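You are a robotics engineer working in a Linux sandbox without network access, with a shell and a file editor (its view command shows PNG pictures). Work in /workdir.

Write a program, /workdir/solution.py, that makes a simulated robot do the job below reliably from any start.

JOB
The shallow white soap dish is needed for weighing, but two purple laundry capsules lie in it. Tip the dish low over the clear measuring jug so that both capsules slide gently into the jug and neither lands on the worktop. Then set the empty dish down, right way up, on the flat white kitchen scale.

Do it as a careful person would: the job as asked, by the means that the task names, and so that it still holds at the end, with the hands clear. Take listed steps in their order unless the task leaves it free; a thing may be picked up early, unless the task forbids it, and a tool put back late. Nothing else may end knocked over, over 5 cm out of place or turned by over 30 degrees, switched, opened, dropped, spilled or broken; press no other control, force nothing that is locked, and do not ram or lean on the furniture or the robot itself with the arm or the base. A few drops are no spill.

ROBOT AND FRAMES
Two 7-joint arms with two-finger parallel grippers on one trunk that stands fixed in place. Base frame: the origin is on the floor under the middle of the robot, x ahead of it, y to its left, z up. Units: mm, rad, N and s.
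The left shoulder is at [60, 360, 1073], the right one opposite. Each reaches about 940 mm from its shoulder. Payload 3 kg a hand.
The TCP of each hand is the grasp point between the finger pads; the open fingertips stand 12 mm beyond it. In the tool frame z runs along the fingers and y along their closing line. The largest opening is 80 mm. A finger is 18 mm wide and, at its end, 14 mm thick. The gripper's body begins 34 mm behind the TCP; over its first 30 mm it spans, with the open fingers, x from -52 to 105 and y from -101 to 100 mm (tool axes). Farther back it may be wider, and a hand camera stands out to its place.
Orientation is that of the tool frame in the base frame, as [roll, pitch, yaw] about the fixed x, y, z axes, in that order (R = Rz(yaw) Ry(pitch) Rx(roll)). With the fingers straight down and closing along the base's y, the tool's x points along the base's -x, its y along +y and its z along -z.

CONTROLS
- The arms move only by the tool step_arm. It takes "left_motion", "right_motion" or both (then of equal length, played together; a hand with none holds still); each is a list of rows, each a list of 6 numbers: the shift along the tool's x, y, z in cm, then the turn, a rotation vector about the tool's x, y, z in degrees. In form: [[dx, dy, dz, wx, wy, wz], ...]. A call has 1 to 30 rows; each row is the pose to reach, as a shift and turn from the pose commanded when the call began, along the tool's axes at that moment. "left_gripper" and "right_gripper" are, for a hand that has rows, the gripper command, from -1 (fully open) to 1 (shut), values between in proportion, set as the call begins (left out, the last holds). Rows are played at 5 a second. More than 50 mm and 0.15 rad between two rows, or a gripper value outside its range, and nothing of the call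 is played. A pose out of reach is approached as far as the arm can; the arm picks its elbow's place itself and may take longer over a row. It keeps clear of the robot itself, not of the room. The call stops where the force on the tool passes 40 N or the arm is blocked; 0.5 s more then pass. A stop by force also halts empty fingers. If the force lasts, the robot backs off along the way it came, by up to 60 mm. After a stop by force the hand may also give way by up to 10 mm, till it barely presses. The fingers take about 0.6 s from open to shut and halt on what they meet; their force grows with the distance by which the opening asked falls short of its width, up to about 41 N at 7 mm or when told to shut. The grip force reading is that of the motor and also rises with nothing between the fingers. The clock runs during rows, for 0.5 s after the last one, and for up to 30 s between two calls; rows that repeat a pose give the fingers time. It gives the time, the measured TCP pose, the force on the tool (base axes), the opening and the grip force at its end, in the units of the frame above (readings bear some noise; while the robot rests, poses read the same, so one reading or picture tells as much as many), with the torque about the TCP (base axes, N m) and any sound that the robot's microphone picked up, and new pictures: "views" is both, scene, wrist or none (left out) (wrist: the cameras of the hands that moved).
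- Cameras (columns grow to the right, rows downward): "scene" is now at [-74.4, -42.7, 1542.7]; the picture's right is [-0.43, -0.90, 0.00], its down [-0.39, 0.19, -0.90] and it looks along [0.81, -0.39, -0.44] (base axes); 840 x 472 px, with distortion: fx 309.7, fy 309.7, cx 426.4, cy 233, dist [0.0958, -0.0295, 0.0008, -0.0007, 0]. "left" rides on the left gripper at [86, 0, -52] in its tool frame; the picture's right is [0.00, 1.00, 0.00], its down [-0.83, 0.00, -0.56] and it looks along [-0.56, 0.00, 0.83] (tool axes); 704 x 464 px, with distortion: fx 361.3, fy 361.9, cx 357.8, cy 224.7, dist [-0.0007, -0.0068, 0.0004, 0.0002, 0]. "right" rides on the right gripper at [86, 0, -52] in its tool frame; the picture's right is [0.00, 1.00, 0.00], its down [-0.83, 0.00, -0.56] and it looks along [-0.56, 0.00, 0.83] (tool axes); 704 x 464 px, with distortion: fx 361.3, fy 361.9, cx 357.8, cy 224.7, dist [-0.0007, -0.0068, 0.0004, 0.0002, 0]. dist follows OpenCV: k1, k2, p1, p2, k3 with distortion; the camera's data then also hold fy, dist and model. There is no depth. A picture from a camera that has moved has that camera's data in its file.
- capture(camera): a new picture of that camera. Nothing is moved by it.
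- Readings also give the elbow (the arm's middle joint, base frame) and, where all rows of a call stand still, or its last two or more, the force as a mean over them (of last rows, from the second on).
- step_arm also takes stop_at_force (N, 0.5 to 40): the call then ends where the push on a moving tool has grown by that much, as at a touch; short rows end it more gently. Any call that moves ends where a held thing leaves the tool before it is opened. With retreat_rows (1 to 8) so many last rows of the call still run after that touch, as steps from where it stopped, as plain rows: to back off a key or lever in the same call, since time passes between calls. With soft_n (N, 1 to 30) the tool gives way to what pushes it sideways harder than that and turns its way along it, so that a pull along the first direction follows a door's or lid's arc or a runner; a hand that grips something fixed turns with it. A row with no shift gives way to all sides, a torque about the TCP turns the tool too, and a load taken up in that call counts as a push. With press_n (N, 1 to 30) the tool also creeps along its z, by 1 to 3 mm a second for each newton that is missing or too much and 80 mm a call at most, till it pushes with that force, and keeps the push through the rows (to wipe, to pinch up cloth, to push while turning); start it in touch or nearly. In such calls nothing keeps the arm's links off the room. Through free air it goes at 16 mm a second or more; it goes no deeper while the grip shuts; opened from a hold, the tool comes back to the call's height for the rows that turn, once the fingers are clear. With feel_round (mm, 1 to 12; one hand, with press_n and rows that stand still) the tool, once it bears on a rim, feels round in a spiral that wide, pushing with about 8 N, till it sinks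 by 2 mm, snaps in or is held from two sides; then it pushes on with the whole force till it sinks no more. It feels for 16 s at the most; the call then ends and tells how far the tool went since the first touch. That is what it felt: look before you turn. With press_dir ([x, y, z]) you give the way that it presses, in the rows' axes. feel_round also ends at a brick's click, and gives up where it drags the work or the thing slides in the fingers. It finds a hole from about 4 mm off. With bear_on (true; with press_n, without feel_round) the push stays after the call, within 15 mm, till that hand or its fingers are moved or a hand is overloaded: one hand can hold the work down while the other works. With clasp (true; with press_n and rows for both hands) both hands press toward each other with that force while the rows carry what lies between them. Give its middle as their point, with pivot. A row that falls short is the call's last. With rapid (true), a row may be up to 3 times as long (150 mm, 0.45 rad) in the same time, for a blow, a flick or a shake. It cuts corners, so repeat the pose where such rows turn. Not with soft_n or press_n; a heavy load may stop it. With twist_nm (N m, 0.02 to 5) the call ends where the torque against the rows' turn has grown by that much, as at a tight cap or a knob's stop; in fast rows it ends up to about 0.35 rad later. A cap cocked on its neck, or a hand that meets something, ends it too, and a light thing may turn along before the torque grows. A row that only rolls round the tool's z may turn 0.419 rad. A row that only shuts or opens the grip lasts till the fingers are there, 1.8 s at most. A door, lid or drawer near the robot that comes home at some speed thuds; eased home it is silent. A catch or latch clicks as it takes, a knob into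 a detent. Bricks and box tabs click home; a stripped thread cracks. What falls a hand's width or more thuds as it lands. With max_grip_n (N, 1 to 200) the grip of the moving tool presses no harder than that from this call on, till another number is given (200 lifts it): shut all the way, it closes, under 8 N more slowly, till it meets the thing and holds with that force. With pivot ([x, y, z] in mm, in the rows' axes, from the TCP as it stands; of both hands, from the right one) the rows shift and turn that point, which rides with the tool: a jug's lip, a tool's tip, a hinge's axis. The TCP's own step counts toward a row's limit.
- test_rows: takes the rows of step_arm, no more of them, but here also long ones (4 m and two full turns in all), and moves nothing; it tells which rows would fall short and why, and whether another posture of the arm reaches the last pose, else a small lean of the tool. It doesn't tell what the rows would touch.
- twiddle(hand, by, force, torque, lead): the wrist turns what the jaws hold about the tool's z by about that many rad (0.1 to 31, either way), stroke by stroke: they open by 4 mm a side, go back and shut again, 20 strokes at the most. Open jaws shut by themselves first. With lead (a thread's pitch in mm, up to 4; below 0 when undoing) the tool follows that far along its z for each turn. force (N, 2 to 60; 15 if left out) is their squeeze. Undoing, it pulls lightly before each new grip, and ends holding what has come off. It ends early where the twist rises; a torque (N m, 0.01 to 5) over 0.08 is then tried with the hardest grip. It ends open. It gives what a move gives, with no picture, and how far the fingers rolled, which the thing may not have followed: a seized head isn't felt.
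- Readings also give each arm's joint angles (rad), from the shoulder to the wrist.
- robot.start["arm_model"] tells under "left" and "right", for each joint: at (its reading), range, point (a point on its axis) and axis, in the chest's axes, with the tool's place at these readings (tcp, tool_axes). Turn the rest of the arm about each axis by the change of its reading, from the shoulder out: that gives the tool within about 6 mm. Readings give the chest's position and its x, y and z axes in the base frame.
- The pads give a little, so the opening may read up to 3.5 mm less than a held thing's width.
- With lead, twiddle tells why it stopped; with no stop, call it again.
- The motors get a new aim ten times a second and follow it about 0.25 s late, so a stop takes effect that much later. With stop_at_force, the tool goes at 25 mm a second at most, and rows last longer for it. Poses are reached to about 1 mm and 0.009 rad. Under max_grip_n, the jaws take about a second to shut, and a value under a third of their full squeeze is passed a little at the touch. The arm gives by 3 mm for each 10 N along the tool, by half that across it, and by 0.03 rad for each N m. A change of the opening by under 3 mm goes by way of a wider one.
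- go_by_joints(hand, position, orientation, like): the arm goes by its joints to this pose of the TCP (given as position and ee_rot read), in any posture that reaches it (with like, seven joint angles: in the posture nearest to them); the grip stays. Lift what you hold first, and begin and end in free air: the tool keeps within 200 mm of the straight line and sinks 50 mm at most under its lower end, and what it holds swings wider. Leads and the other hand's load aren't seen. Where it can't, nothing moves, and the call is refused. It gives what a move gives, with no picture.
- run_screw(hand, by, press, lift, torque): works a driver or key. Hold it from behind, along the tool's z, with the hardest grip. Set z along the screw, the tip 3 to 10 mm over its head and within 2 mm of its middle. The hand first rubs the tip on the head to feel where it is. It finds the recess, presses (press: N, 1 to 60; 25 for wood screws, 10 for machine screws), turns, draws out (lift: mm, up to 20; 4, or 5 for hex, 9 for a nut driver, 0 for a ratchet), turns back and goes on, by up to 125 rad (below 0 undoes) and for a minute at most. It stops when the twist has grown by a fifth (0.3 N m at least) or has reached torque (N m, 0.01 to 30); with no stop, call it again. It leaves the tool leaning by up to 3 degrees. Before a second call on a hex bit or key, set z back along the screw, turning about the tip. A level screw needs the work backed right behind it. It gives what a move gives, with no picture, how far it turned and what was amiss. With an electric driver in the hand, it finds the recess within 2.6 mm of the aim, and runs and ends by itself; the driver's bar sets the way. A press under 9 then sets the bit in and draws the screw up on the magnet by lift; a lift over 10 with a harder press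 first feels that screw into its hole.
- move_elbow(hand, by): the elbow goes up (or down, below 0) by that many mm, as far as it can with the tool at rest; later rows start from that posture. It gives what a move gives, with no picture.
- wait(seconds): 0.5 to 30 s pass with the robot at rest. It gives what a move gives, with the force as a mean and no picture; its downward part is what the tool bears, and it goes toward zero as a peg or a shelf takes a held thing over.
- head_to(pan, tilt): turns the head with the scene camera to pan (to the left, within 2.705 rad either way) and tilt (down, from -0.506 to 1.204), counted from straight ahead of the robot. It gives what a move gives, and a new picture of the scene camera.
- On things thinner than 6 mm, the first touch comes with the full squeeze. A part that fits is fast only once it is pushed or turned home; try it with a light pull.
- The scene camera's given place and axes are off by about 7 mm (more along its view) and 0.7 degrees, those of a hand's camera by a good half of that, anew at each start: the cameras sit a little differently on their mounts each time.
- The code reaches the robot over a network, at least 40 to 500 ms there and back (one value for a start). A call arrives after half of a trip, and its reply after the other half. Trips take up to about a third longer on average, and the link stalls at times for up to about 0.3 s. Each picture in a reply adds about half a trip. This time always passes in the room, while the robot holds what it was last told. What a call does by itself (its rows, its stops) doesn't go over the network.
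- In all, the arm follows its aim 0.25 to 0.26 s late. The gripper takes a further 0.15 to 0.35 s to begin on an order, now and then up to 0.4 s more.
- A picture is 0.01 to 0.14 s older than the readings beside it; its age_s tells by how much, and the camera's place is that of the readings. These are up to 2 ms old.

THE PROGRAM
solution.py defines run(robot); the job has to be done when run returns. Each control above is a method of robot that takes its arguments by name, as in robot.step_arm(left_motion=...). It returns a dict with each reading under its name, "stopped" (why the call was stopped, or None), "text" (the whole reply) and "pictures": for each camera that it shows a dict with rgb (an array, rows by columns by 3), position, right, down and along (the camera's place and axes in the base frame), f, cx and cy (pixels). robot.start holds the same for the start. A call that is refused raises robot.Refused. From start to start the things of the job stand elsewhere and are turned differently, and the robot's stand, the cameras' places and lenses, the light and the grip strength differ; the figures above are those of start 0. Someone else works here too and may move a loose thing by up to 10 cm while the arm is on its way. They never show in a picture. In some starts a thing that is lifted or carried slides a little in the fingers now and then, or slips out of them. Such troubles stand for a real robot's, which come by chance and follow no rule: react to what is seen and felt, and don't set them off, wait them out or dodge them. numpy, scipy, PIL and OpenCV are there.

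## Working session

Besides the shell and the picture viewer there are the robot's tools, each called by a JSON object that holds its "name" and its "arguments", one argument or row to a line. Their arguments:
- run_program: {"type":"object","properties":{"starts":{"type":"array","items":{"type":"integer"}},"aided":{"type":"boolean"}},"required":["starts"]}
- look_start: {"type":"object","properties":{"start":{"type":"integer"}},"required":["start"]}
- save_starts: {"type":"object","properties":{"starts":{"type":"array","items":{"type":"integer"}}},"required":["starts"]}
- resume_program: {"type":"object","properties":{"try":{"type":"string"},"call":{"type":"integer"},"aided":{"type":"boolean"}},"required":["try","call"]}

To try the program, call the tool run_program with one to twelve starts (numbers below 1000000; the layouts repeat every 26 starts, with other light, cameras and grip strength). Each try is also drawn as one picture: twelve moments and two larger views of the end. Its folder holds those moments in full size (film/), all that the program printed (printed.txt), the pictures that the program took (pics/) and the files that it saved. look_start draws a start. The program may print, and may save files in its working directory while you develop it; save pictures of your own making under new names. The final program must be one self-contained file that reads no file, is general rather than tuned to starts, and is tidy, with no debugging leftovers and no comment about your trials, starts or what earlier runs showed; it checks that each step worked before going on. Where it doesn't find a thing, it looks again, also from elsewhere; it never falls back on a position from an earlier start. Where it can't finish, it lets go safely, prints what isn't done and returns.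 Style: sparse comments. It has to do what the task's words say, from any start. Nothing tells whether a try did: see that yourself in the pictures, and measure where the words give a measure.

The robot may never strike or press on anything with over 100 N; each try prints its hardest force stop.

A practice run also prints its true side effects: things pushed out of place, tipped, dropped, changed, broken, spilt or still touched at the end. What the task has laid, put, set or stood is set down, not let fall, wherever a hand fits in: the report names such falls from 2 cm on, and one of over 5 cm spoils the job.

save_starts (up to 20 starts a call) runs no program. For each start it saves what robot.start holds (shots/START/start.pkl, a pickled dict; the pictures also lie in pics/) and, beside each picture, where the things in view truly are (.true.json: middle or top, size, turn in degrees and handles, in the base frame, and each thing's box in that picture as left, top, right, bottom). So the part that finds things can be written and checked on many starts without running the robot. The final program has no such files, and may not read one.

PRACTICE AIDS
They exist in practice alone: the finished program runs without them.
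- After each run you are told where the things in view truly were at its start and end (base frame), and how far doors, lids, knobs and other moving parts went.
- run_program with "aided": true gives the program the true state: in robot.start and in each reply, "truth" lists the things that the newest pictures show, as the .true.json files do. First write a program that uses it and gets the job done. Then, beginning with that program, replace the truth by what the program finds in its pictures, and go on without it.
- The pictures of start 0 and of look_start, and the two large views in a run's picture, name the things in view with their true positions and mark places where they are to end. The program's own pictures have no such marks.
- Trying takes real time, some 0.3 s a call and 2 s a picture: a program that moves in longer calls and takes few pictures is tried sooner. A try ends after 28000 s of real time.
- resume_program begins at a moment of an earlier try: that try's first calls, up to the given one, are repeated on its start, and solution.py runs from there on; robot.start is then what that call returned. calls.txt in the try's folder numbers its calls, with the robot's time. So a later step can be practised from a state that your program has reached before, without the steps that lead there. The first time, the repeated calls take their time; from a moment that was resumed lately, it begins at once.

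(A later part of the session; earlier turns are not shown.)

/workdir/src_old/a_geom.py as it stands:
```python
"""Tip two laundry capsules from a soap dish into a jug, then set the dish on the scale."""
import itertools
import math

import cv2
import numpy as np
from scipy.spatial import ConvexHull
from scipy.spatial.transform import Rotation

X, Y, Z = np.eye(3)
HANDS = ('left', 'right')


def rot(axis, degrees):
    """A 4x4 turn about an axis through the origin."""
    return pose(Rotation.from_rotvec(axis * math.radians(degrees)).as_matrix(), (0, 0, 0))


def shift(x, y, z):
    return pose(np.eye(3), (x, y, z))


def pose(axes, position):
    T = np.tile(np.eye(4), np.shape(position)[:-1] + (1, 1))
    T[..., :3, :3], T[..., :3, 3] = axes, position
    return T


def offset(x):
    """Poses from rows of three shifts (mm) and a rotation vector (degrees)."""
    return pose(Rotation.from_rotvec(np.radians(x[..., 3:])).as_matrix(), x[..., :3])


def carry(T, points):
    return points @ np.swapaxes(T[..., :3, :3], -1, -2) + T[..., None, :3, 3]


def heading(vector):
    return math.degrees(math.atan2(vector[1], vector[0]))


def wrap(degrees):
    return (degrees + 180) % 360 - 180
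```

{"name": "run_program", "arguments": {
  "starts": [88,109,103,93],
  "aided": true
}}

```text
start 88: the program ran to its end; ended at 131 s after 67 calls; force stops 0; side effects: none; picture: runs/023_start88/film.png
truly, at the start (base frame, mm): soap dish middle [662.0, -187.0, 922.0], turned 45.0 degrees; measuring jug middle [821.0, -363.0, 982.0], turned 67.0 degrees; laundry capsule middle [646.0, -202.0, 929.0], turned 45.0 degrees; laundry capsule middle [677.0, -171.0, 929.0], turned 45.0 degrees; kitchen scale pan top [858.0, -100.0, 928.0], turned -135.0 degrees
truly, at the end (base frame, mm): soap dish middle [860.0, -108.0, 940.0], turned 135.0 degrees; measuring jug middle [821.0, -361.0, 982.0], turned 67.0 degrees; laundry capsule middle [835.0, -382.0, 923.0], turned 176.0 degrees; laundry capsule middle [795.0, -371.0, 923.0], turned 174.0 degrees; kitchen scale pan top [858.0, -100.0, 928.0], turned -135.0 degrees; kitchen scale tare button middle [746.0, -66.0, 929.0], slid to -0.0 (shut 0.0, open 2.0); kitchen scale middle [846.0, -88.0, 919.0], turned -135.0 degrees; sponge middle [952.0, -434.0, 926.0]
truly, parts that move: kitchen scale tare button slides from 0 (shut) to 2 (open) mm: -0 at the start, -0 to -0 on the way, -0 at the end; top laundry counter drawer slides from 0 (shut) to 475 (open) mm: 0 at the start, 0 to 0 on the way, 0 at the end; second laundry counter drawer slides from 0 (shut) to 475 (open) mm: 0 at the start, 0 to 0 on the way, 0 at the end; tap spout turns from 0 (shut) to 60 (open) degrees: 0 at the start, 0 to 0 on the way, 0 at the end
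Setback: stopped in row 7 (right hand): the held thing left the tool; the commanded pose is now the measured one
Setback: the fingers met something on their way to the dish
The capsules are in the jug and the empty dish stands on the scale.

start 109: the program ran to its end; ended at 182 s after 86 calls; force stops 0; side effects: none; picture: runs/023_start109/film.png
truly, at the start (base frame, mm): soap dish middle [498.0, 270.0, 922.0], turned 90.0 degrees; measuring jug middle [661.0, 249.0, 982.0], turned -92.0 degrees; laundry capsule middle [498.0, 248.0, 929.0], turned 90.0 degrees; laundry capsule middle [498.0, 292.0, 929.0], turned 90.0 degrees; kitchen scale pan top [576.0, 470.0, 928.0], turned -90.0 degrees
truly, at the end (base frame, mm): soap dish middle [575.0, 465.0, 940.0], turned 89.0 degrees; measuring jug middle [662.0, 250.0, 982.0], turned -93.0 degrees; laundry capsule middle [664.0, 245.0, 932.0], turned -151.0 degrees; laundry capsule middle [647.0, 280.0, 923.0], turned -147.0 degrees; kitchen scale pan top [576.0, 470.0, 928.0], turned -90.0 degrees; kitchen scale tare button middle [472.0, 415.0, 929.0], slid to -0.0 (shut 0.0, open 2.0); kitchen scale middle [558.0, 470.0, 919.0], turned -90.0 degrees
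truly, parts that move: kitchen scale tare button slides from 0 (shut) to 2 (open) mm: -0 at the start, -0 to -0 on the way, -0 at the end; top laundry counter drawer slides from 0 (shut) to 475 (open) mm: 0 at the start, 0 to 0 on the way, 0 at the end; second laundry counter drawer slides from 0 (shut) to 475 (open) mm: 0 at the start, 0 to 0 on the way, 0 at the end; tap spout turns from 0 (shut) to 60 (open) degrees: 0 at the start, 0 to 0 on the way, 0 at the end
Setback: the fingers met something on their way to the dish
Setback: a capsule left no room for the fingers
Setback: the dish needs more room for a grip that can pour
The capsules are in the jug and the empty dish stands on the scale.

start 103: the program ran to its end; ended at 193 s after 99 calls; force stops 0; side effects: none; picture: runs/023_start103/film.png
truly, at the start (base frame, mm): soap dish middle [622.0, -99.0, 922.0], turned 45.0 degrees; measuring jug middle [698.0, -228.0, 982.0], turned 34.0 degrees; laundry capsule middle [607.0, -115.0, 929.0], turned 45.0 degrees; laundry capsule middle [638.0, -83.0, 929.0], turned 45.0 degrees; kitchen scale pan top [819.0, -13.0, 928.0], turned -135.0 degrees
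truly, at the end (base frame, mm): soap dish middle [821.0, -12.0, 940.0], turned 104.0 degrees; measuring jug middle [698.0, -227.0, 982.0], turned 34.0 degrees; laundry capsule middle [703.0, -249.0, 934.0], turned -68.0 degrees; laundry capsule middle [669.0, -235.0, 923.0], turned 130.0 degrees; kitchen scale pan top [819.0, -13.0, 928.0], turned -135.0 degrees; kitchen scale tare button middle [706.0, 22.0, 929.0], slid to -0.0 (shut 0.0, open 2.0); kitchen scale middle [806.0, 0.0, 919.0], turned -135.0 degrees
truly, parts that move: kitchen scale tare button slides from 0 (shut) to 2 (open) mm: -0 at the start, -0 to -0 on the way, -0 at the end; top laundry counter drawer slides from 0 (shut) to 475 (open) mm: 0 at the start, 0 to 0 on the way, 0 at the end; second laundry counter drawer slides from 0 (shut) to 475 (open) mm: 0 at the start, 0 to 0 on the way, 0 at the end; tap spout turns from 0 (shut) to 60 (open) degrees: 0 at the start, 0 to 0 on the way, 0 at the end
Setback: the fingers met something on their way to the dish
Setback: a capsule left no room for the fingers
Setback: the dish needs more room for a grip that can pour
Setback: stopped in row 8 (right hand): the held thing left the tool; the commanded pose is now the measured one
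The capsules are in the jug and the empty dish stands on the scale.

start 93: the program ran to its end; ended at 179 s after 89 calls; force stops 0; side effects: none; picture: runs/023_start93/film.png
truly, at the start (base frame, mm): soap dish middle [586.0, -204.0, 922.0], turned 45.0 degrees; measuring jug middle [698.0, -325.0, 982.0], turned 36.0 degrees; laundry capsule middle [571.0, -220.0, 929.0], turned 45.0 degrees; laundry capsule middle [602.0, -189.0, 929.0], turned 45.0 degrees; kitchen scale pan top [783.0, -118.0, 928.0], turned -135.0 degrees
truly, at the end (base frame, mm): soap dish middle [779.0, -120.0, 940.0], turned 118.0 degrees; measuring jug middle [699.0, -324.0, 982.0], turned 36.0 degrees; laundry capsule middle [691.0, -359.0, 934.0], turned 26.0 degrees; laundry capsule middle [683.0, -335.0, 934.0], turned -4.0 degrees; kitchen scale pan top [783.0, -118.0, 928.0], turned -135.0 degrees; kitchen scale tare button middle [670.0, -83.0, 929.0], slid to -0.0 (shut 0.0, open 2.0); kitchen scale middle [770.0, -105.0, 919.0], turned -135.0 degrees
truly, parts that move: kitchen scale tare button slides from 0 (shut) to 2 (open) mm: -0 at the start, -0 to -0 on the way, -0 at the end; top laundry counter drawer slides from 0 (shut) to 475 (open) mm: 0 at the start, 0 to 0 on the way, 0 at the end; second laundry counter drawer slides from 0 (shut) to 475 (open) mm: 0 at the start, 0 to 0 on the way, 0 at the end; tap spout turns from 0 (shut) to 60 (open) degrees: 0 at the start, 0 to 0 on the way, 0 at the end
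Setback: the fingers met something on their way to the dish
Setback: a capsule left no room for the fingers
Setback: the dish needs more room for a grip that can pour
The capsules are in the jug and the empty dish stands on the scale.
```

```bash
cd /workdir/dev && python3 summ.py ../runs/023_*; grep "^spot\|^down" ../runs/023_*/log.txt | cut -c13-
```

```text
023_start103 s1.05/4 d4.9/2 j0.67/2 d4.3/2 d3.8/2 T15.0 [t24 the fingers met something on their way to the dish] s1.05/3 d4.9/1 j0.69/2 [t53 a capsule left no room for the fingers] s1.06/3 d4.9/1 j0.68/2 d4.5/2 d3.3/2 T0.2 b14 [t84 the dish needs more room for a grip that can pour] b14 b15 s1.06/3 d4.9/1 j0.68/1 d4.7/1 d3.7/1 T-1.9 [t124 stopped in row 8 (right hand): the held thing left the tool; the comma] s1.07/3 d5.0/1 j0.68/2 d4.7/1 d3.8/1 T-1.4 b17 w1.12/1 b16 w1.01/1 b16 b17 p0/0 b17 s0.97/3 b16 s0.62/3 s1.14/3 o2.6/1 j0.67/1 state11/1980/0
023_start109 s1.08/6 d5.0/3 j0.70/4 d4.6/1 d3.6/1 T13.4 [t26 the fingers met something on their way to the dish] s1.09/5 d5.1/3 j0.71/3 [t56 a capsule left no room for the fingers] s1.09/5 d5.0/3 j0.70/3 d4.5/1 d3.5/1 T-0.0 b14 [t94 the dish needs more room for a grip that can pour] b14 b14 s1.08/5 d5.1/3 j0.64/3 d4.4/2 d2.9/1 T1.1 b16 w0.69/9 b15 w0.87/2 b16 b15 p0/0 b16 s0.94/2 b16 s0.66/5 s1.19/4 o2.7/4 j0.70/2 state11/2172/0
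023_start88 s1.08/6 d4.9/1 j0.74/5 d4.6/2 d3.9/1 T2.2 [t31 stopped in row 7 (right hand): the held thing left the tool; the comma] s1.07/6 d4.8/0 j0.74/3 d4.6/1 d3.7/1 T12.2 [t56 the fingers met something on their way to the dish] s1.09/6 d4.8/1 j0.75/1 d4.5/1 d3.7/1 T0.8 b16 w0.94/3 b16 w0.96/1 b16 b16 p0/0 b16 s0.76/2 b16 s0.56/8 s1.10/5 o2.9/2 j0.70/3 state11/2372/0
023_start93 s1.22/3 d4.8/2 j0.65/1 d4.4/2 d3.7/1 T14.9 [t25 the fingers met something on their way to the dish] s1.18/3 d4.8/3 j0.65/2 [t54 a capsule left no room for the fingers] s1.22/3 d4.8/2 j0.66/2 d4.3/1 d3.7/1 T0.8 b12 [t90 the dish needs more room for a grip that can pour] b13 b13 s1.22/3 d4.9/2 j0.66/1 d4.6/1 d3.4/1 T1.8 b16 w1.00/1 b15 w0.99/1 b16 b14 p1568/279 b13 p0/0 b15 s1.02/3 b14 s0.65/4 s1.25/3 o3.2/3 j0.62/2 state11/1772/0
start103/log.txt:spot <12.0 59.0 19.4|-160.9 -19.0 173.6> -18.56 [-39.3, 4.5]
start103/log.txt:spot <0.0 59.3 20.2|-159.8 -26.5 170.7> -18.48 [-39.2, 4.6, -37.2]
start103/log.txt:spot <0.0 59.3 20.2|-159.8 -26.5 170.7> -19.80 [-46.1, -2.2, -40.9]
start103/log.txt:down <626.9 -76.3 911.1|0.0 0.2 135.5> <627.0 -75.6 910.1|0.0 0.0 135.3>
start103/log.txt:spot <41.2 -6.0 18.4|-161.7 -9.5 86.9> 0.00 [1.1, 0.2, 0.7]
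start103/log.txt:spot <41.2 -6.0 18.4|-161.7 -9.5 86.9> 0.00 [-3.4, -10.1, -5.2]
start103/log.txt:down <823.1 -11.9 928.8|-0.1 0.2 -165.1> <822.2 -13.0 928.1|0.0 0.0 -165.4>
start109/log.txt:spot <-12.0 -59.0 19.4|-160.9 -19.0 -6.4> -17.99 [-38.6, 5.6, -18.3]
start109/log.txt:spot <-0.0 -59.0 19.4|-160.9 -19.0 -6.4> -16.76 [-38.4, 8.1]
start109/log.txt:spot <-0.0 -59.0 19.4|-160.9 -19.0 -6.4> -19.80 [-44.9, -2.3, -1.0]
start109/log.txt:down <478.4 276.4 910.3|0.3 -0.1 -1.1> <478.0 275.9 910.6|0.0 0.0 -1.0>
start109/log.txt:spot <-41.2 -6.0 18.4|161.7 -9.5 93.1> 0.00 [-5.1, 0.4, 0.4]
start109/log.txt:down <576.5 464.3 927.8|-0.1 -0.2 -0.8> <577.5 464.8 928.6|0.0 0.0 -0.8>
start88/log.txt:spot <-12.0 59.0 19.4|160.9 -19.0 6.4> -18.20 [-39.3, 5.2, -26.5]
start88/log.txt:spot <41.2 -0.0 18.4|-161.7 -9.5 86.9> 0.48 [0.1, 2.6, 0.9]
start88/log.txt:spot <41.2 -12.0 18.4|-161.7 -9.5 86.9> 0.20 [1.1, -2.2, 1.4]
start88/log.txt:down <858.7 -105.6 929.9|0.1 0.3 -135.2> <858.5 -105.6 926.6|0.0 0.0 -135.4>
start93/log.txt:spot <12.0 59.0 19.4|-160.9 -19.0 173.6> -18.76 [-39.6, 4.1, -41.2]
start93/log.txt:spot <0.0 59.3 20.2|-159.8 -26.5 170.7> -18.70 [-40.1, 4.2]
start93/log.txt:spot <0.0 59.3 20.2|-159.8 -26.5 170.7> -19.80 [-46.6, -2.2, -46.2]
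start93/log.txt:down <591.4 -179.7 910.1|-0.2 0.3 135.1> <590.9 -180.5 909.3|0.0 0.0 135.3>
start93/log.txt:spot <41.2 -6.0 18.4|-161.7 -9.5 86.9> 0.00 [1.4, 1.1]
start93/log.txt:down <780.8 -119.9 927.4|-0.1 0.6 -150.8> <780.7 -120.0 927.3|0.0 0.0 -150.7>
```

```bash
cd /workdir; ls; wc -l src/*.py; cat dev/build.py; cat dev/shim.py
```

```text
__pycache__
dev
pics
runs
shots
solution.py
src
src_016
src_old
start0
tab.py
   44 src/a_geom.py
  149 src/b_vision.py
  209 src/c_things.py
  140 src/d_arm.py
  548 src/e_job.py
 1090 total
import sys,re,glob
src=''
for f in sorted(glob.glob('/workdir/src/*.py')):
    t=open(f).read(); t=re.sub(r'^from [a-e]_\w+ import \*\n','\n\n',t); src+=t
if len(sys.argv)>1 and sys.argv[1]=='dev':
    src+=open('/workdir/dev/shim.py').read()
    for extra in sys.argv[2:]: src+=open(extra).read()
else:
    src=re.sub(r'def note\(\*a\):\n    pass\n\n\n','',src); src=re.sub(r'^ *note\(.*\n','',src,flags=re.M)
open('/workdir/solution.py','w').write(src)


import pickle, traceback, time
LOG = []; TRUE = {}; FH = []
def fmt(a):
    if isinstance(a, np.ndarray) and a.shape == (4, 4):
        return '<%.1f %.1f %.1f|%.1f %.1f %.1f>' % (*a[:3, 3], *Rotation.from_matrix(a[:3, :3]).as_euler('xyz', True))
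    if isinstance(a, np.ndarray): return np.array2string(a, precision=1 if a.size < 4 else 2, suppress_small=True, max_line_width=400)
    if isinstance(a, (float, np.floating)): return '%.2f' % a
    return str(a)
def note(*a):
    a = tuple(str(x) if isinstance(x, Exception) else x for x in a)
    LOG.append(('note', a)); FH[0].write(' '.join(fmt(x) for x in a) + '\n'); FH[0].flush()
class Spy:
    def __init__(s, robot):
        s.robot = robot; s.Refused = robot.Refused; s.start = robot.start; LOG.append(('start', {}, robot.start)); s.tell('start', robot.start); s.n = 0
    def tell(s, name, r):
        tr = r.get('truth') or []
        if isinstance(tr, dict): tr = tr['things']
        t = ' '.join('%s%s/%s/%s' % (x['name'][:4], x.get('centre', x.get('top')), x.get('yaw'), x.get('tilt')) for x in tr if x['name'] in ('soap dish', 'laundry capsule', 'measuring jug', 'kitchen scale pan')).replace('.0', '').replace(', ', ' ')
        if t and r.get('pictures'): FH[0].write('      T %s %s\n' % (name, t))
    def __getattr__(s, name):
        f = getattr(s.robot, name)
        def g(**k):
            r = f(**k); s.n += 1; LOG.append((name, k, r))
            heard = [l for l in r['text'].split('\n') if 'heard' in l]
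            if name == 'step_arm':
                h = 'left' if 'left_motion' in k else 'right'
                FH[0].write('    #%d t%.1f %s n%d p%s q%s w%.1f F%s %s %s\n' % (s.n, r['t'], h, len(k[h + '_motion']), r[h + '_position'], np.round(r[h + '_joint angles'], 2).tolist(), r[h + '_grip_width'], r[h + '_force'], r['stopped'] or '', heard or ''))
            elif heard: FH[0].write('    #%d %s\n' % (s.n, heard))
            s.tell('#%d %s' % (s.n, k.get('camera')), r)
            return r
        return g
_run = run
def run(robot):
    FH.append(open('log.txt', 'w'))
    try: _run(Spy(robot))
    except Exception: FH[0].write(traceback.format_exc()); print(traceback.format_exc()[-300:])
    finally:
        FH[0].close(); pickle.dump(LOG, open('log.pkl', 'wb'))
```

```bash
cd /workdir; cat src/a_geom.py src/b_vision.py
```

```text
"""Tip two laundry capsules from a soap dish into a jug, then set the dish on the scale."""
import copy
import itertools
import math

import cv2
import numpy as np
from scipy.spatial import ConvexHull
from scipy.spatial.transform import Rotation

X, Y, Z = np.eye(3)
HANDS = ('left', 'right')


def rot(axis, degrees):
    """A 4x4 turn about an axis through the origin."""
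    return pose(Rotation.from_rotvec(axis * math.radians(degrees)).as_matrix(), (0, 0, 0))


def shift(x, y, z):
    return pose(np.eye(3), (x, y, z))


def pose(axes, position):
    T = np.tile(np.eye(4), np.shape(position)[:-1] + (1, 1))
    T[..., :3, :3], T[..., :3, 3] = axes, position
    return T


def offset(x):
    """Poses from rows of three shifts (mm) and a rotation vector (degrees)."""
    return pose(Rotation.from_rotvec(np.radians(x[..., 3:])).as_matrix(), x[..., :3])


def carry(T, points):
    return points @ np.swapaxes(T[..., :3, :3], -1, -2) + T[..., None, :3, 3]


def heading(vector):
    return math.degrees(math.atan2(vector[1], vector[0]))


def wrap(degrees):
    return (degrees + 180) % 360 - 180
from a_geom import *
# ---------------------------------------------------------------- pictures

# Outline of the black finger pad as the hand camera sees it: tool x, y beyond the opening, z.
PAD = np.array([(6.6, 11.3, 11.2), (6.6, 0.2, 11.1), (4.6, -0.5, 10.3), (2.6, 0.2, 9.5),
                (-0.4, -0.3, 10.8), (-5.4, -0.1, 9.8), (-8.4, 0.2, 5.4), (-4.4, 0.2, 0.7),
                (-7.4, 0.0, 0.1), (-11.4, 1.6, -4.4), (-11.4, 10.3, -4.4), (6.6, 10.3, -4.4)])
FINGER = np.array([(x, y, z) for x in (-11, 11)
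                   for y, z in ((-1, 14), (18, 14), (-1, -4), (24, -4), (12, -34), (36, -34))])


class View:
    """A picture with its camera; `mount` corrects the camera's reported pose."""

    def __init__(self, picture, mount=np.eye(4)):
        axes = np.array([picture['right'], picture['down'], picture['along']]).T
        self.pose = pose(axes, picture['position']) @ mount
        self.lens = np.array([[picture['f'], 0, picture['cx']],
                              [0, picture.get('fy', picture['f']), picture['cy']], [0, 0, 1]])
        self.dist = np.array(picture.get('dist', np.zeros(5)), float)
        self.rgb = picture['rgb'][..., :3].astype(np.float32) + 6
        self.open = np.ones(self.rgb.shape[:2], bool)
        self.maps = {}

    def project(self, points):
        x, y, z = np.moveaxis(carry(np.linalg.inv(self.pose), points).astype(np.float32), -1, 0)
        ahead = z > 5
        x, y = x / np.maximum(z, 5), y / np.maximum(z, 5)
        k1, k2, p1, p2 = map(float, self.dist[:4])
        r = np.minimum(x * x + y * y, 3)
        gain = 1 + r * (k1 + k2 * r)
        u = x * gain + 2 * p1 * x * y + p2 * (r + 2 * x * x)
        v = y * gain + 2 * p2 * x * y + p1 * (r + 2 * y * y)
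        (f, _, cx), (_, fy, cy) = self.lens[:2].tolist()
        return np.where(ahead, u * f + cx, -1e3), v * fy + cy

    def rays(self, pixels):
        flat = cv2.undistortPoints(np.array(pixels, float).reshape(-1, 1, 2), self.lens, self.dist)[:, 0]
        rays = np.c_[flat, np.ones(len(flat))] @ self.pose[:3, :3].T
        return rays / np.linalg.norm(rays, axis=1, keepdims=True)

    def region(self, points):
        """The pixels inside the outline of these points."""
        pixels = np.c_[self.project(points)]
        pixels = pixels[pixels[:, 0] != -1e3].clip(-2e4, 2e4).round().astype(np.int32)
        mask = np.zeros(self.open.shape, np.uint8)
        if len(pixels) > 2:
            cv2.fillConvexPoly(mask, cv2.convexHull(pixels), 1)
        return mask > 0

    def without(self, points, but=np.zeros((0, 3))):
        """This view with the outline of some points blanked, save for that of some others."""
        view = copy.copy(self)
        view.open, view.maps = self.open & (~self.region(points) | self.region(but)), {}
        return view

    def channel(self, name, blur):
        """A log intensity or colour ratio; NaN where the view is blocked."""
        if (name, blur) not in self.maps:
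            red, green, blue = np.moveaxis(np.log(cv2.GaussianBlur(self.rgb, (0, 0), blur)), -1, 0)
            image = {'light': (red + green + blue) / 3, 'tint': green - red,
                     'purple': (red + blue) / 2 - green}[name]
            if name == 'tint':
                # Closing wipes out the jug's red graduation marks.
                image = cv2.morphologyEx(image, cv2.MORPH_CLOSE, cv2.getStructuringElement(cv2.MORPH_ELLIPSE, (11, 11)))
            image = image - np.median(image[::4, ::4])
            self.maps[name, blur] = np.where(self.open, image, np.nan).astype(np.float32)
        return self.maps[name, blur]

    def on_plane(self, pixel, height):
        ray, eye = self.rays([pixel])[0], self.pose[:3, 3]
        return eye + ray * (height - eye[2]) / min(ray[2], -0.01)

    def distance(self, point):
        return float(np.linalg.norm(point - self.pose[:3, 3]))

    def blur(self, near, mm):
        """The blur, in coarse steps, that spans so many mm at a point."""
        pixels = mm * self.lens[0, 0] / self.distance(near)
        return 2 ** (round(2 * math.log2(np.clip(pixels, 0.7, 16))) / 2)

    def sample(self, name, blur, points):
        u, v = self.project(points.reshape(-1, points.shape[-2], 3))
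        return cv2.remap(self.channel(name, blur), u, v, cv2.INTER_LINEAR,
                         borderValue=np.nan).reshape(points.shape[:-1])


def outline(corners, count):
    """Evenly spaced points round a closed flat polygon."""
    loop = np.vstack([corners, corners[:1]])
    run = np.r_[0, np.linalg.norm(np.diff(loop, axis=0), axis=1).cumsum()]
    at = (np.arange(count) + 0.5) * run[-1] / count
    return np.stack([np.interp(at, run, c) for c in loop.T], -1)


def climb(score, start, spread, rounds=12, batch=160):
    """Maximise a batched score by sampling round the best candidates so far."""
    random = np.random.default_rng(0)
    best, top = np.array(start, float), -np.inf
    mean, cover = best, np.diag(np.square(spread, dtype=float))
    for _ in range(rounds):
        trial = np.vstack([best, random.multivariate_normal(mean, cover, batch)])
        values = score(trial)
        elite = trial[np.argsort(-values)[:batch // 8]]
        best, top = elite[0], values.max()
        cover = 0.25 * cover + 0.75 * (elite - mean).T @ (elite - mean) / len(elite)
        mean = elite.mean(0)
    return best, float(top)


def grid(*ranges):
    return np.stack(np.meshgrid(*ranges, indexing='ij'), -1).reshape(-1, len(ranges)).astype(float)


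def peaks(score, trial, apart, count):
    """The best few rows of trial that differ from each other by more than `apart`."""
    values = np.concatenate([score(trial[i:i + 4000]) for i in range(0, len(trial), 4000)])
    found = []
    while len(found) < count and np.isfinite(values.max()):
        found.append(trial[values.argmax()])
        values[(np.abs(trial - found[-1]) <= apart).all(1)] = -np.inf
    return found


def calibrate(picture, tool, opening):
    """The correction of a hand camera's pose that puts the finger pads where they are seen."""
    view = View(picture)
    edge = outline(PAD, 70)
    sight = carry(np.linalg.inv(tool), view.pose[None, :3, 3])
    inside, outside = [], []
    for side in (-1, 1):
        points = (edge + Y * opening / 2) * (1, side, 1)
        normals = side * np.cross(points - sight, np.roll(points, -1, 0) - np.roll(points, 1, 0))
        normals /= np.linalg.norm(normals, axis=1, keepdims=True)
        inside.append(points - 0.4 * normals)
        outside.append(points + 0.4 * normals)
    probes = carry(np.linalg.inv(view.pose) @ tool, np.vstack(inside + outside))

    def error(x):
        return offset(np.c_[x[:, :3], np.zeros((len(x), 2)), x[:, 3]])

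    def score(x, blur):
        dark, light = np.split(view.sample('light', blur, carry(view.pose @ error(x), probes)), 2, -1)
        return np.nan_to_num(np.tanh((light - dark) * blur / 0.3)).mean(-1)

    steps = np.arange(-10, 10.1, 1)
    x = peaks(lambda x: score(x, 2.0), grid(steps, steps, 1.4 * steps, [0]), 0, 1)[0]
    x, quality = climb(lambda x: score(x, 1.0), x, (0.7, 0.7, 1.5, 0.4))
    return np.linalg.inv(error(x[None])[0]), quality
```

```bash
cd /workdir; cat src/c_things.py src/d_arm.py
```

```text
from b_vision import *
# ---------------------------------------------------------------- finding the things

# Dish frame: origin under its middle, x across it, y along it.
DISH_X, DISH_Y, DISH_Z, DISH_CORNER, RIM_BAND = 44.7, 62.2, 24.0, 25.0, 3.0
# Scale frame: origin on the middle of its pan, x away from the display.
SCALE_FRONT, SCALE_BACK, SCALE_Y, SCALE_Z = -130.0, 89.0, 85.0, 18.0
JUG_FOOT, JUG_RIM, JUG_Z, JUG_HANDLE = 47.5, 59.5, 145.0, 102.0
CAPSULE_SIDE, CAPSULE_Z = 38.5, 19.0
PURPLE = 0.13
# The least scores at which a thing counts as seen.
DISH_SEEN, DISH_STILL_SEEN, ON_PAN_SEEN, HELD_SEEN = 3.1, 2.3, 1.3, 1.0
SCALE_SEEN, JUG_SEEN, CAPSULE_SEEN = 0.5, 0.37, 0.3
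RUN = 4


def rounded(half_x, half_y, radius, runs, centre=(0, 0, 0)):
    """Points and outward normals round a rounded rectangle, in runs of RUN points."""
    turn = np.radians(np.arange(2.5, 360, 5))
    out = np.c_[np.cos(turn), np.sin(turn), 0 * turn]
    points = outline(np.sign(out) * (half_x - radius, half_y - radius, 0) + radius * out, runs * RUN)
    normals = np.cross(np.roll(points, -1, 0) - np.roll(points, 1, 0), Z)
    return points + centre, normals / np.linalg.norm(normals, axis=1, keepdims=True)


def contrast(view, name, points, normals, mm, near):
    """How much higher a channel is inside an edge than outside it, per run; 0 where unseen."""
    blur = view.blur(near, mm)
    gap = 1.3 * blur * view.distance(near) / view.lens[0, 0] * normals
    step = view.sample(name, blur, points - gap) - view.sample(name, blur, points + gap)
    return np.nan_to_num(step).reshape(len(points), -1, RUN).mean(-1)


def edge_contrast(view, poses, edge, mm, near):
    normals = edge[1] @ np.swapaxes(poses[:, :3, :3], 1, 2)
    return contrast(view, 'light', carry(poses, edge[0]), normals, mm, near)


def standing(x):
    """Upright poses from rows of x, y, z and yaw."""
    return offset(np.c_[x[:, :3], np.zeros((len(x), 2)), x[:, 3]])


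def dish_score(views, poses, mm, near, runs=28):
    outer = rounded(DISH_X, DISH_Y, DISH_CORNER, runs, DISH_Z * Z)
    inner = rounded(DISH_X - RIM_BAND, DISH_Y - RIM_BAND, DISH_CORNER - RIM_BAND, runs, DISH_Z * Z)
    total = 0
    for view in views:
        step = edge_contrast(view, poses, outer, mm, near)
        total += np.arcsinh(np.maximum(step, -0.5 * step) / 0.04).mean(-1)
        if mm < 1.5:
            total += np.arcsinh(-edge_contrast(view, poses, inner, mm, near) / 0.03).mean(-1) * 0.7
    return total / len(views)


def scale_score(views, poses, mm, near, runs=24, marks=True):
    body = rounded((SCALE_BACK - SCALE_FRONT) / 2, SCALE_Y, 19, runs, X * (SCALE_FRONT + SCALE_BACK) / 2)
    total = 0
    for view in views:
        total += np.tanh(edge_contrast(view, poses, body, mm, near) / 0.25).mean(-1)
        if marks:
            for mark in rounded(9, 9, 9, 3, (-106, -56, 0)), rounded(12, 30, 1, 6, (-106, -1.5, 0)):
                total -= 0.25 * np.tanh(edge_contrast(view, poses, mark, mm, near) / 0.25).mean(-1)
    return total / len(views)


def jug_score(views, feet, mm, near):
    """The clear jug tints what lies behind it green: score that step along its outline."""
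    along = np.linspace(-1, 1, 5 * RUN)
    levels = np.r_[0 * along, 0 * along + 1, 0 * along + 1, 0.5 + 0.45 * along, 0.5 + 0.45 * along]
    total = 0
    for view in views:
        east, north, height = (view.pose[:3, 3] - feet).T[..., None]
        flare = JUG_FOOT + (JUG_RIM - JUG_FOOT) * height / JUG_Z
        side = np.arccos(np.minimum(flare / np.hypot(east, north), 0.9))
        turn = np.arctan2(north, east) + np.hstack(
            [side * along, math.pi + (math.pi - side) * along, side * along, side + 0 * along, 0 * along - side])
        normals = np.stack([np.cos(turn), np.sin(turn), 0 * turn], -1)
        points = feet[:, None] + normals * (JUG_FOOT + (JUG_RIM - JUG_FOOT) * levels)[:, None]
        points[..., 2] += JUG_Z * levels
        step = contrast(view, 'tint', points, normals, mm, near)
        step[:, 10:15] *= -1
        total += (np.tanh(step / 0.015) / (1 + (step / 0.1) ** 2)).mean(-1)
    return total / len(views)


def purple_blobs(view):
    """Pixel centre and area of each purple patch, the largest first."""
    mask = (view.channel('purple', 1.0) > PURPLE).astype(np.uint8)
    count, labels = cv2.connectedComponents(cv2.dilate(mask, np.ones((7, 7), np.uint8)))
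    blobs = [np.argwhere((labels == i) & (mask > 0))[:, ::-1] for i in range(1, count)]
    return sorted([(b.mean(0), len(b)) for b in blobs if len(b) >= 25], key=lambda b: -b[1])


def find_capsules(views):
    """Where two cameras' sight lines to a purple patch of the right size meet, or None."""
    lines = [(view, view.rays([centre])[0], area) for view in views for centre, area in purple_blobs(view)[:3]]
    best, most = None, 0
    for (a, ray_a, area_a), (b, ray_b, area_b) in itertools.combinations(lines, 2):
        if a is b or abs(ray_a @ ray_b) > 0.98:
            continue
        s, t = np.linalg.lstsq(np.c_[ray_a, -ray_b], b.pose[:3, 3] - a.pose[:3, 3], rcond=None)[0]
        p, q = a.pose[:3, 3] + s * ray_a, b.pose[:3, 3] + t * ray_b
        sizes = area_a * (s / a.lens[0, 0]) ** 2, area_b * (t / b.lens[0, 0]) ** 2
        weight = min(area_a, area_b)
        if min(s, t) > 80 and np.linalg.norm(p - q) < 35 and 300 < min(sizes) and max(sizes) < 9000 and weight > most:
            best, most = (p + q) / 2, weight
    return best


def find_dish(views, near, reach, rise):
    """The upright dish within `reach` of a point and about `rise` of its height: pose and score."""
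    steps = np.arange(-reach, reach + 1, 5)
    trial = grid(steps, steps, (-rise, 0, rise) if rise > 5 else [0], np.arange(0, 180, 9)) + np.r_[near, 0]
    lift, fits = min(rise, 4), []
    for x in peaks(lambda x: dish_score(views, standing(x), 3, near, 12), trial, (10, 10, 10, 15), 5):
        x = climb(lambda x: dish_score(views, standing(x), 1.4, near), x, (3, 3, lift, 4), 6)[0]
        fits.append(climb(lambda x: dish_score(views, standing(x), 0.5, near), x, (1, 1, lift / 2, 1), 8))
    x, quality = max(fits, key=lambda fit: fit[1])
    return standing(x[None])[0], quality


def find_scale(views, near, reach):
    """The scale within `reach` of a point at the height of its top: pose and score."""
    steps = np.arange(-reach, reach + 1, 14)
    trial = grid(steps, steps, [0], np.arange(0, 180, 9)) + np.r_[near, 0]
    middle = shift(-(SCALE_FRONT + SCALE_BACK) / 2, 0, 0)
    fits = []
    for x in peaks(lambda x: scale_score(views, standing(x) @ middle, 7, near, 10, False), trial, (30, 30, 1, 20), 4):
        x = climb(lambda x: scale_score(views, standing(x) @ middle, 4, near, 24, False), x, (7, 7, 3, 5), 6)[0]
        for turn in 0, 180:
            fits.append(climb(lambda x: scale_score(views, standing(x) @ middle, 1.5, near),
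                              x + (0, 0, 0, turn), (2, 2, 2, 1), 6))
    x, quality = max(fits, key=lambda fit: fit[1])
    return standing(x[None])[0] @ middle, quality


def find_jug(views, near, reach):
    """The middle of the jug's foot within `reach` of a point on the worktop, and its score."""
    steps = np.arange(-reach, reach + 1, 6)
    fits = [climb(lambda x: jug_score(views, x, 2.5, near), x, (4, 4, 0), 5, 80)
            for x in peaks(lambda x: jug_score(views, x, 4, near), grid(steps, steps, [0]) + near, 30, 4)]
    return max(fits, key=lambda fit: fit[1])


def follow_dish(view, frame, dish, trial, expected, spread):
    """Refit a dish that has shifted and turned about `frame`, likely by `expected` +- `spread`."""
    local = np.linalg.inv(frame) @ dish
    near = (dish @ shift(0, 0, DISH_Z))[:3, 3]

    def score(x, mm, runs=44):
        doubt = np.log1p(np.square((x - expected) / spread)).sum(-1)
        return dish_score([view], frame @ offset(x) @ local, mm, near, runs) - 0.05 * doubt

    fits = []
    for x in peaks(lambda x: score(x, 1.2, 16), trial, 3, 3):
        x = climb(lambda x: score(x, 0.8), x, np.minimum(spread, 1.5), 6, 96)[0]
        fits.append(climb(lambda x: score(x, 0.35), x, np.minimum(spread, 1.5) / 3, 8, 96))
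    x, quality = max(fits, key=lambda fit: fit[1])
    return frame @ offset(x) @ local, x, quality


def fit_capsules(view, near, reach, count):
    """The poses of the undersides of up to `count` capsules that lie within `reach` of a point."""
    points, normals = rounded(CAPSULE_SIDE / 2, CAPSULE_SIDE / 2, 7, 12, CAPSULE_Z / 2 * Z)

    def score(x):
        poses = standing(x)
        turned = normals @ np.swapaxes(poses[:, :3, :3], 1, 2)
        return np.tanh(contrast(view, 'purple', carry(poses, points), turned, 2, near) / 0.2).mean(-1)

    steps = np.arange(-reach, reach + 1, 3)
    trial = grid(steps, steps, [0], np.arange(0, 90, 10)) + np.r_[near, 0]
    fits = [climb(score, x, (2, 2, 0, 5), 6) for x in peaks(score, trial, (22, 22, 1, 90), count)]
    return [standing(x[None])[0] for x, quality in fits if quality > CAPSULE_SEEN]


def purple_spots(view, height):
    """Place and area (square mm) of each purple patch, taken to lie at a height."""
    spots = [(view.on_plane(pixel, height), area) for pixel, area in purple_blobs(view)]
    return [(spot, area * (view.distance(spot) / view.lens[0, 0]) ** 2) for spot, area in spots]


def purple_area(view, hull):
    """Square mm of purple within the outline of these points."""
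    mask = cv2.morphologyEx((view.channel('purple', 1.0) > PURPLE).astype(np.uint8), cv2.MORPH_OPEN, np.ones((5, 5)))
    return mask[view.region(hull)].sum() * (view.distance(hull.mean(0)) / view.lens[0, 0]) ** 2


def dish_hull(dish, height=DISH_Z):
    foot = rounded(DISH_X - 8, DISH_Y - 8, DISH_CORNER - 8, 6)[0]
    rim = rounded(DISH_X, DISH_Y, DISH_CORNER, 6)[0]
    return carry(dish, np.vstack([foot, rim + DISH_Z * Z, rim + height * Z]))


def jug_hull(foot, height=JUG_Z):
    radii = {z: np.interp(z, (0, JUG_Z), (JUG_FOOT, JUG_RIM)) for z in (0, height)}
    return foot + np.vstack([rounded(r, r, r, 6, z * Z)[0] for z, r in radii.items()])


def scale_hull(scale, margin=0):
    return carry(scale, grid([SCALE_FRONT - margin, SCALE_BACK + margin],
                             [-SCALE_Y - margin, SCALE_Y + margin], [-SCALE_Z, 0]))


def box_distance(frame, points, low, high):
    """How far points are outside a box with these corners in a frame."""
    local = carry(np.linalg.inv(frame), points)
    return np.maximum(low - local, local - high).max(-1)
from c_things import *
# ---------------------------------------------------------------- moving

DOWN = rot(Y, 180)
CAMERA = pose(np.array([[0, 1, 0], [-0.8272, 0, -0.5618], [-0.5618, 0, 0.8272]]).T, (86, 0, -52))
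HAND_BODY = np.array([(x, y, z) for x in (-25, 25) for y in range(-100, 101, 25) for z in (-34, -95)]
                     + [(x, y, z) for x, z in ((60, -45), (94, -47), (105, -64)) for y in (-15, 15)], float)


class Setback(Exception):
    """A step did not work."""


class Moved(Setback):
    """A thing stands elsewhere now; the step can simply be aimed anew."""


def twist(A, B):
    """The turn about the vertical, in degrees, on the short way from one pose to another."""
    quat = Rotation.from_matrix(B[:3, :3] @ A[:3, :3].T).as_quat()
    return wrap(2 * math.degrees(math.atan2(quat[2], quat[3])))


def line(A, B, steps, long_way=False):
    """Poses along a straight line, turning about the vertical and leaning at even rates."""
    yaw = twist(A, B)
    lean = Rotation.from_matrix((rot(Z, -yaw) @ B @ np.linalg.inv(A))[:3, :3]).as_rotvec()
    yaw -= math.copysign(360, yaw) * long_way
    part = np.arange(1, steps + 1)[:, None] / steps
    turns = Rotation.from_rotvec(part * Z * math.radians(yaw)) * Rotation.from_rotvec(part * lean)
    return pose(turns.as_matrix() @ A[:3, :3], A[:3, 3] + part * (B[:3, 3] - A[:3, 3]))


def gap(A, B):
    """Distance (mm) and angle (rad) between two poses."""
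    return np.linalg.norm(A[:3, 3] - B[:3, 3]), Rotation.from_matrix(A[:3, :3].T @ B[:3, :3]).magnitude()


def raised(T, mm):
    return shift(0, 0, mm) @ T


def aim(eye, target, azimuth=None):
    """The tool pose that puts its camera at `eye`, looking at `target`."""
    sight = target - eye
    pitch = math.degrees(math.atan2(-sight[2], math.hypot(*sight[:2])))
    turn = rot(Z, heading(sight) if azimuth is None else azimuth) @ rot(Y, pitch - 55.8) @ DOWN
    return shift(*(eye - (turn @ CAMERA)[:3, 3])) @ turn


class Arm:
    def __init__(self, robot, hand):
        self.robot, self.hand = robot, hand
        start = robot.start
        model = start['arm_model'][hand]
        chest = pose(np.array(start['chest axes']).T, start['chest position'])
        self.zero = np.array(model['at'])
        self.low, self.high = np.array(model['range']).T
        self.pivots = carry(chest, np.array(model['point']))
        self.axes = np.array(model['axis']) @ chest[:3, :3].T
        self.tip = chest @ pose(np.array(model['tool_axes']).T, model['tcp'])
        self.shoulder = self.pivots[0]
        self.read(start)
        self.mount, self.sureness = np.eye(4), 0.7
        self.view(start['pictures'][hand])

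    def read(self, reply):
        turn = Rotation.from_euler('xyz', reply[self.hand + '_ee_rot']).as_matrix()
        self.tool = pose(turn, reply[self.hand + '_position'])
        self.joints = np.array(reply[self.hand + '_joint angles'])
        self.opening = reply[self.hand + '_grip_width']

    def view(self, picture):
        if self.sureness < 0.9 and self.opening > 70:
            mount, sureness = calibrate(picture, self.tool, self.opening)
            if sureness > self.sureness:
                self.mount, self.sureness = mount, sureness
        view = View(picture, self.mount)
        for side in -1, 1:
            view = view.without(carry(self.tool, (FINGER + Y * self.opening / 2) * (1, side, 1)))
        return view

    def look(self):
        return self.view(self.robot.capture(camera=self.hand)['pictures'][self.hand])

    def play(self, path, mm=30, rad=0.1, opening=None, **options):
        """Follow a list of poses at so many mm and rad a row; returns why it stopped early, if it did."""
        poses, last = [], self.tool
        for T in path:
            distance, angle = gap(last, T)
            poses.extend(line(last, T, max(1, math.ceil(max(distance / mm, angle / rad)))))
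            last = T
        poses.append(last)
        if opening is not None:
            options[self.hand + '_gripper'] = 1 - opening / 40
        for i in range(0, len(poses), 30):
            steps = np.linalg.inv(poses[i - 1] if i else self.tool) @ np.array(poses[i:i + 30])
            rows = np.c_[steps[:, :3, 3] / 10, np.degrees(Rotation.from_matrix(steps[:, :3, :3]).as_rotvec())]
            reply = self.robot.step_arm(**{self.hand + '_motion': rows.tolist()}, **options)
            self.read(reply)
            if reply['stopped']:
                return reply['stopped']
        return None

    def move(self, path, mm=30, rad=0.1, **options):
        stopped = self.play(path, mm, rad, **options)
        distance, angle = gap(self.tool, path[-1])
        if stopped or distance > 6 or angle > 0.05:
            raise Setback(stopped or 'the %s arm fell short of its aim' % self.hand)

    def set_opening(self, opening, **options):
        self.play([self.tool] * 5, opening=opening, **options)

    def forward(self, joints):
        """Tool poses, and each joint's point and axis, for rows of joint angles."""
        T = np.tile(np.eye(4), (len(joints), 1, 1))
        points, axes = [], []
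        for pivot, axis, angle in zip(self.pivots, self.axes, (joints - self.zero).T):
            points.append(T[:, :3, :3] @ pivot + T[:, :3, 3])
            axes.append(T[:, :3, :3] @ axis)
            turn = Rotation.from_rotvec(angle[:, None] * axis).as_matrix()
            T = T @ pose(turn, pivot - turn @ pivot)
        return T @ self.tip, np.stack(points, 1), np.stack(axes, 1)

    def rehearse(self, paths, joints):
        """Follow paths in the model, as the arm would: joint angles, joint points and worst miss."""
        joints = np.broadcast_to(joints, (len(paths), 7))
        angles, places, miss = [], [], 0
        for target in np.swapaxes(paths, 0, 1):
            for _ in range(3):
                T, points, axes = self.forward(joints)
                turn = Rotation.from_matrix(target[:, :3, :3] @ np.swapaxes(T[:, :3, :3], 1, 2)).as_rotvec()
                error = np.c_[(target - T)[:, :3, 3] / 300, turn]
                J = np.concatenate([np.cross(axes, T[:, None, :3, 3] - points) / 300, axes], 2)
                step = J @ np.linalg.solve(np.swapaxes(J, 1, 2) @ J + 1e-3 * np.eye(6), error[..., None])
                joints = np.clip(joints + step[..., 0], self.low, self.high)
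            angles.append(joints)
            places.append(points)
            miss = np.maximum(miss, np.abs(error).max(1))
        return np.stack(angles, 1), np.stack(places, 1), miss
```

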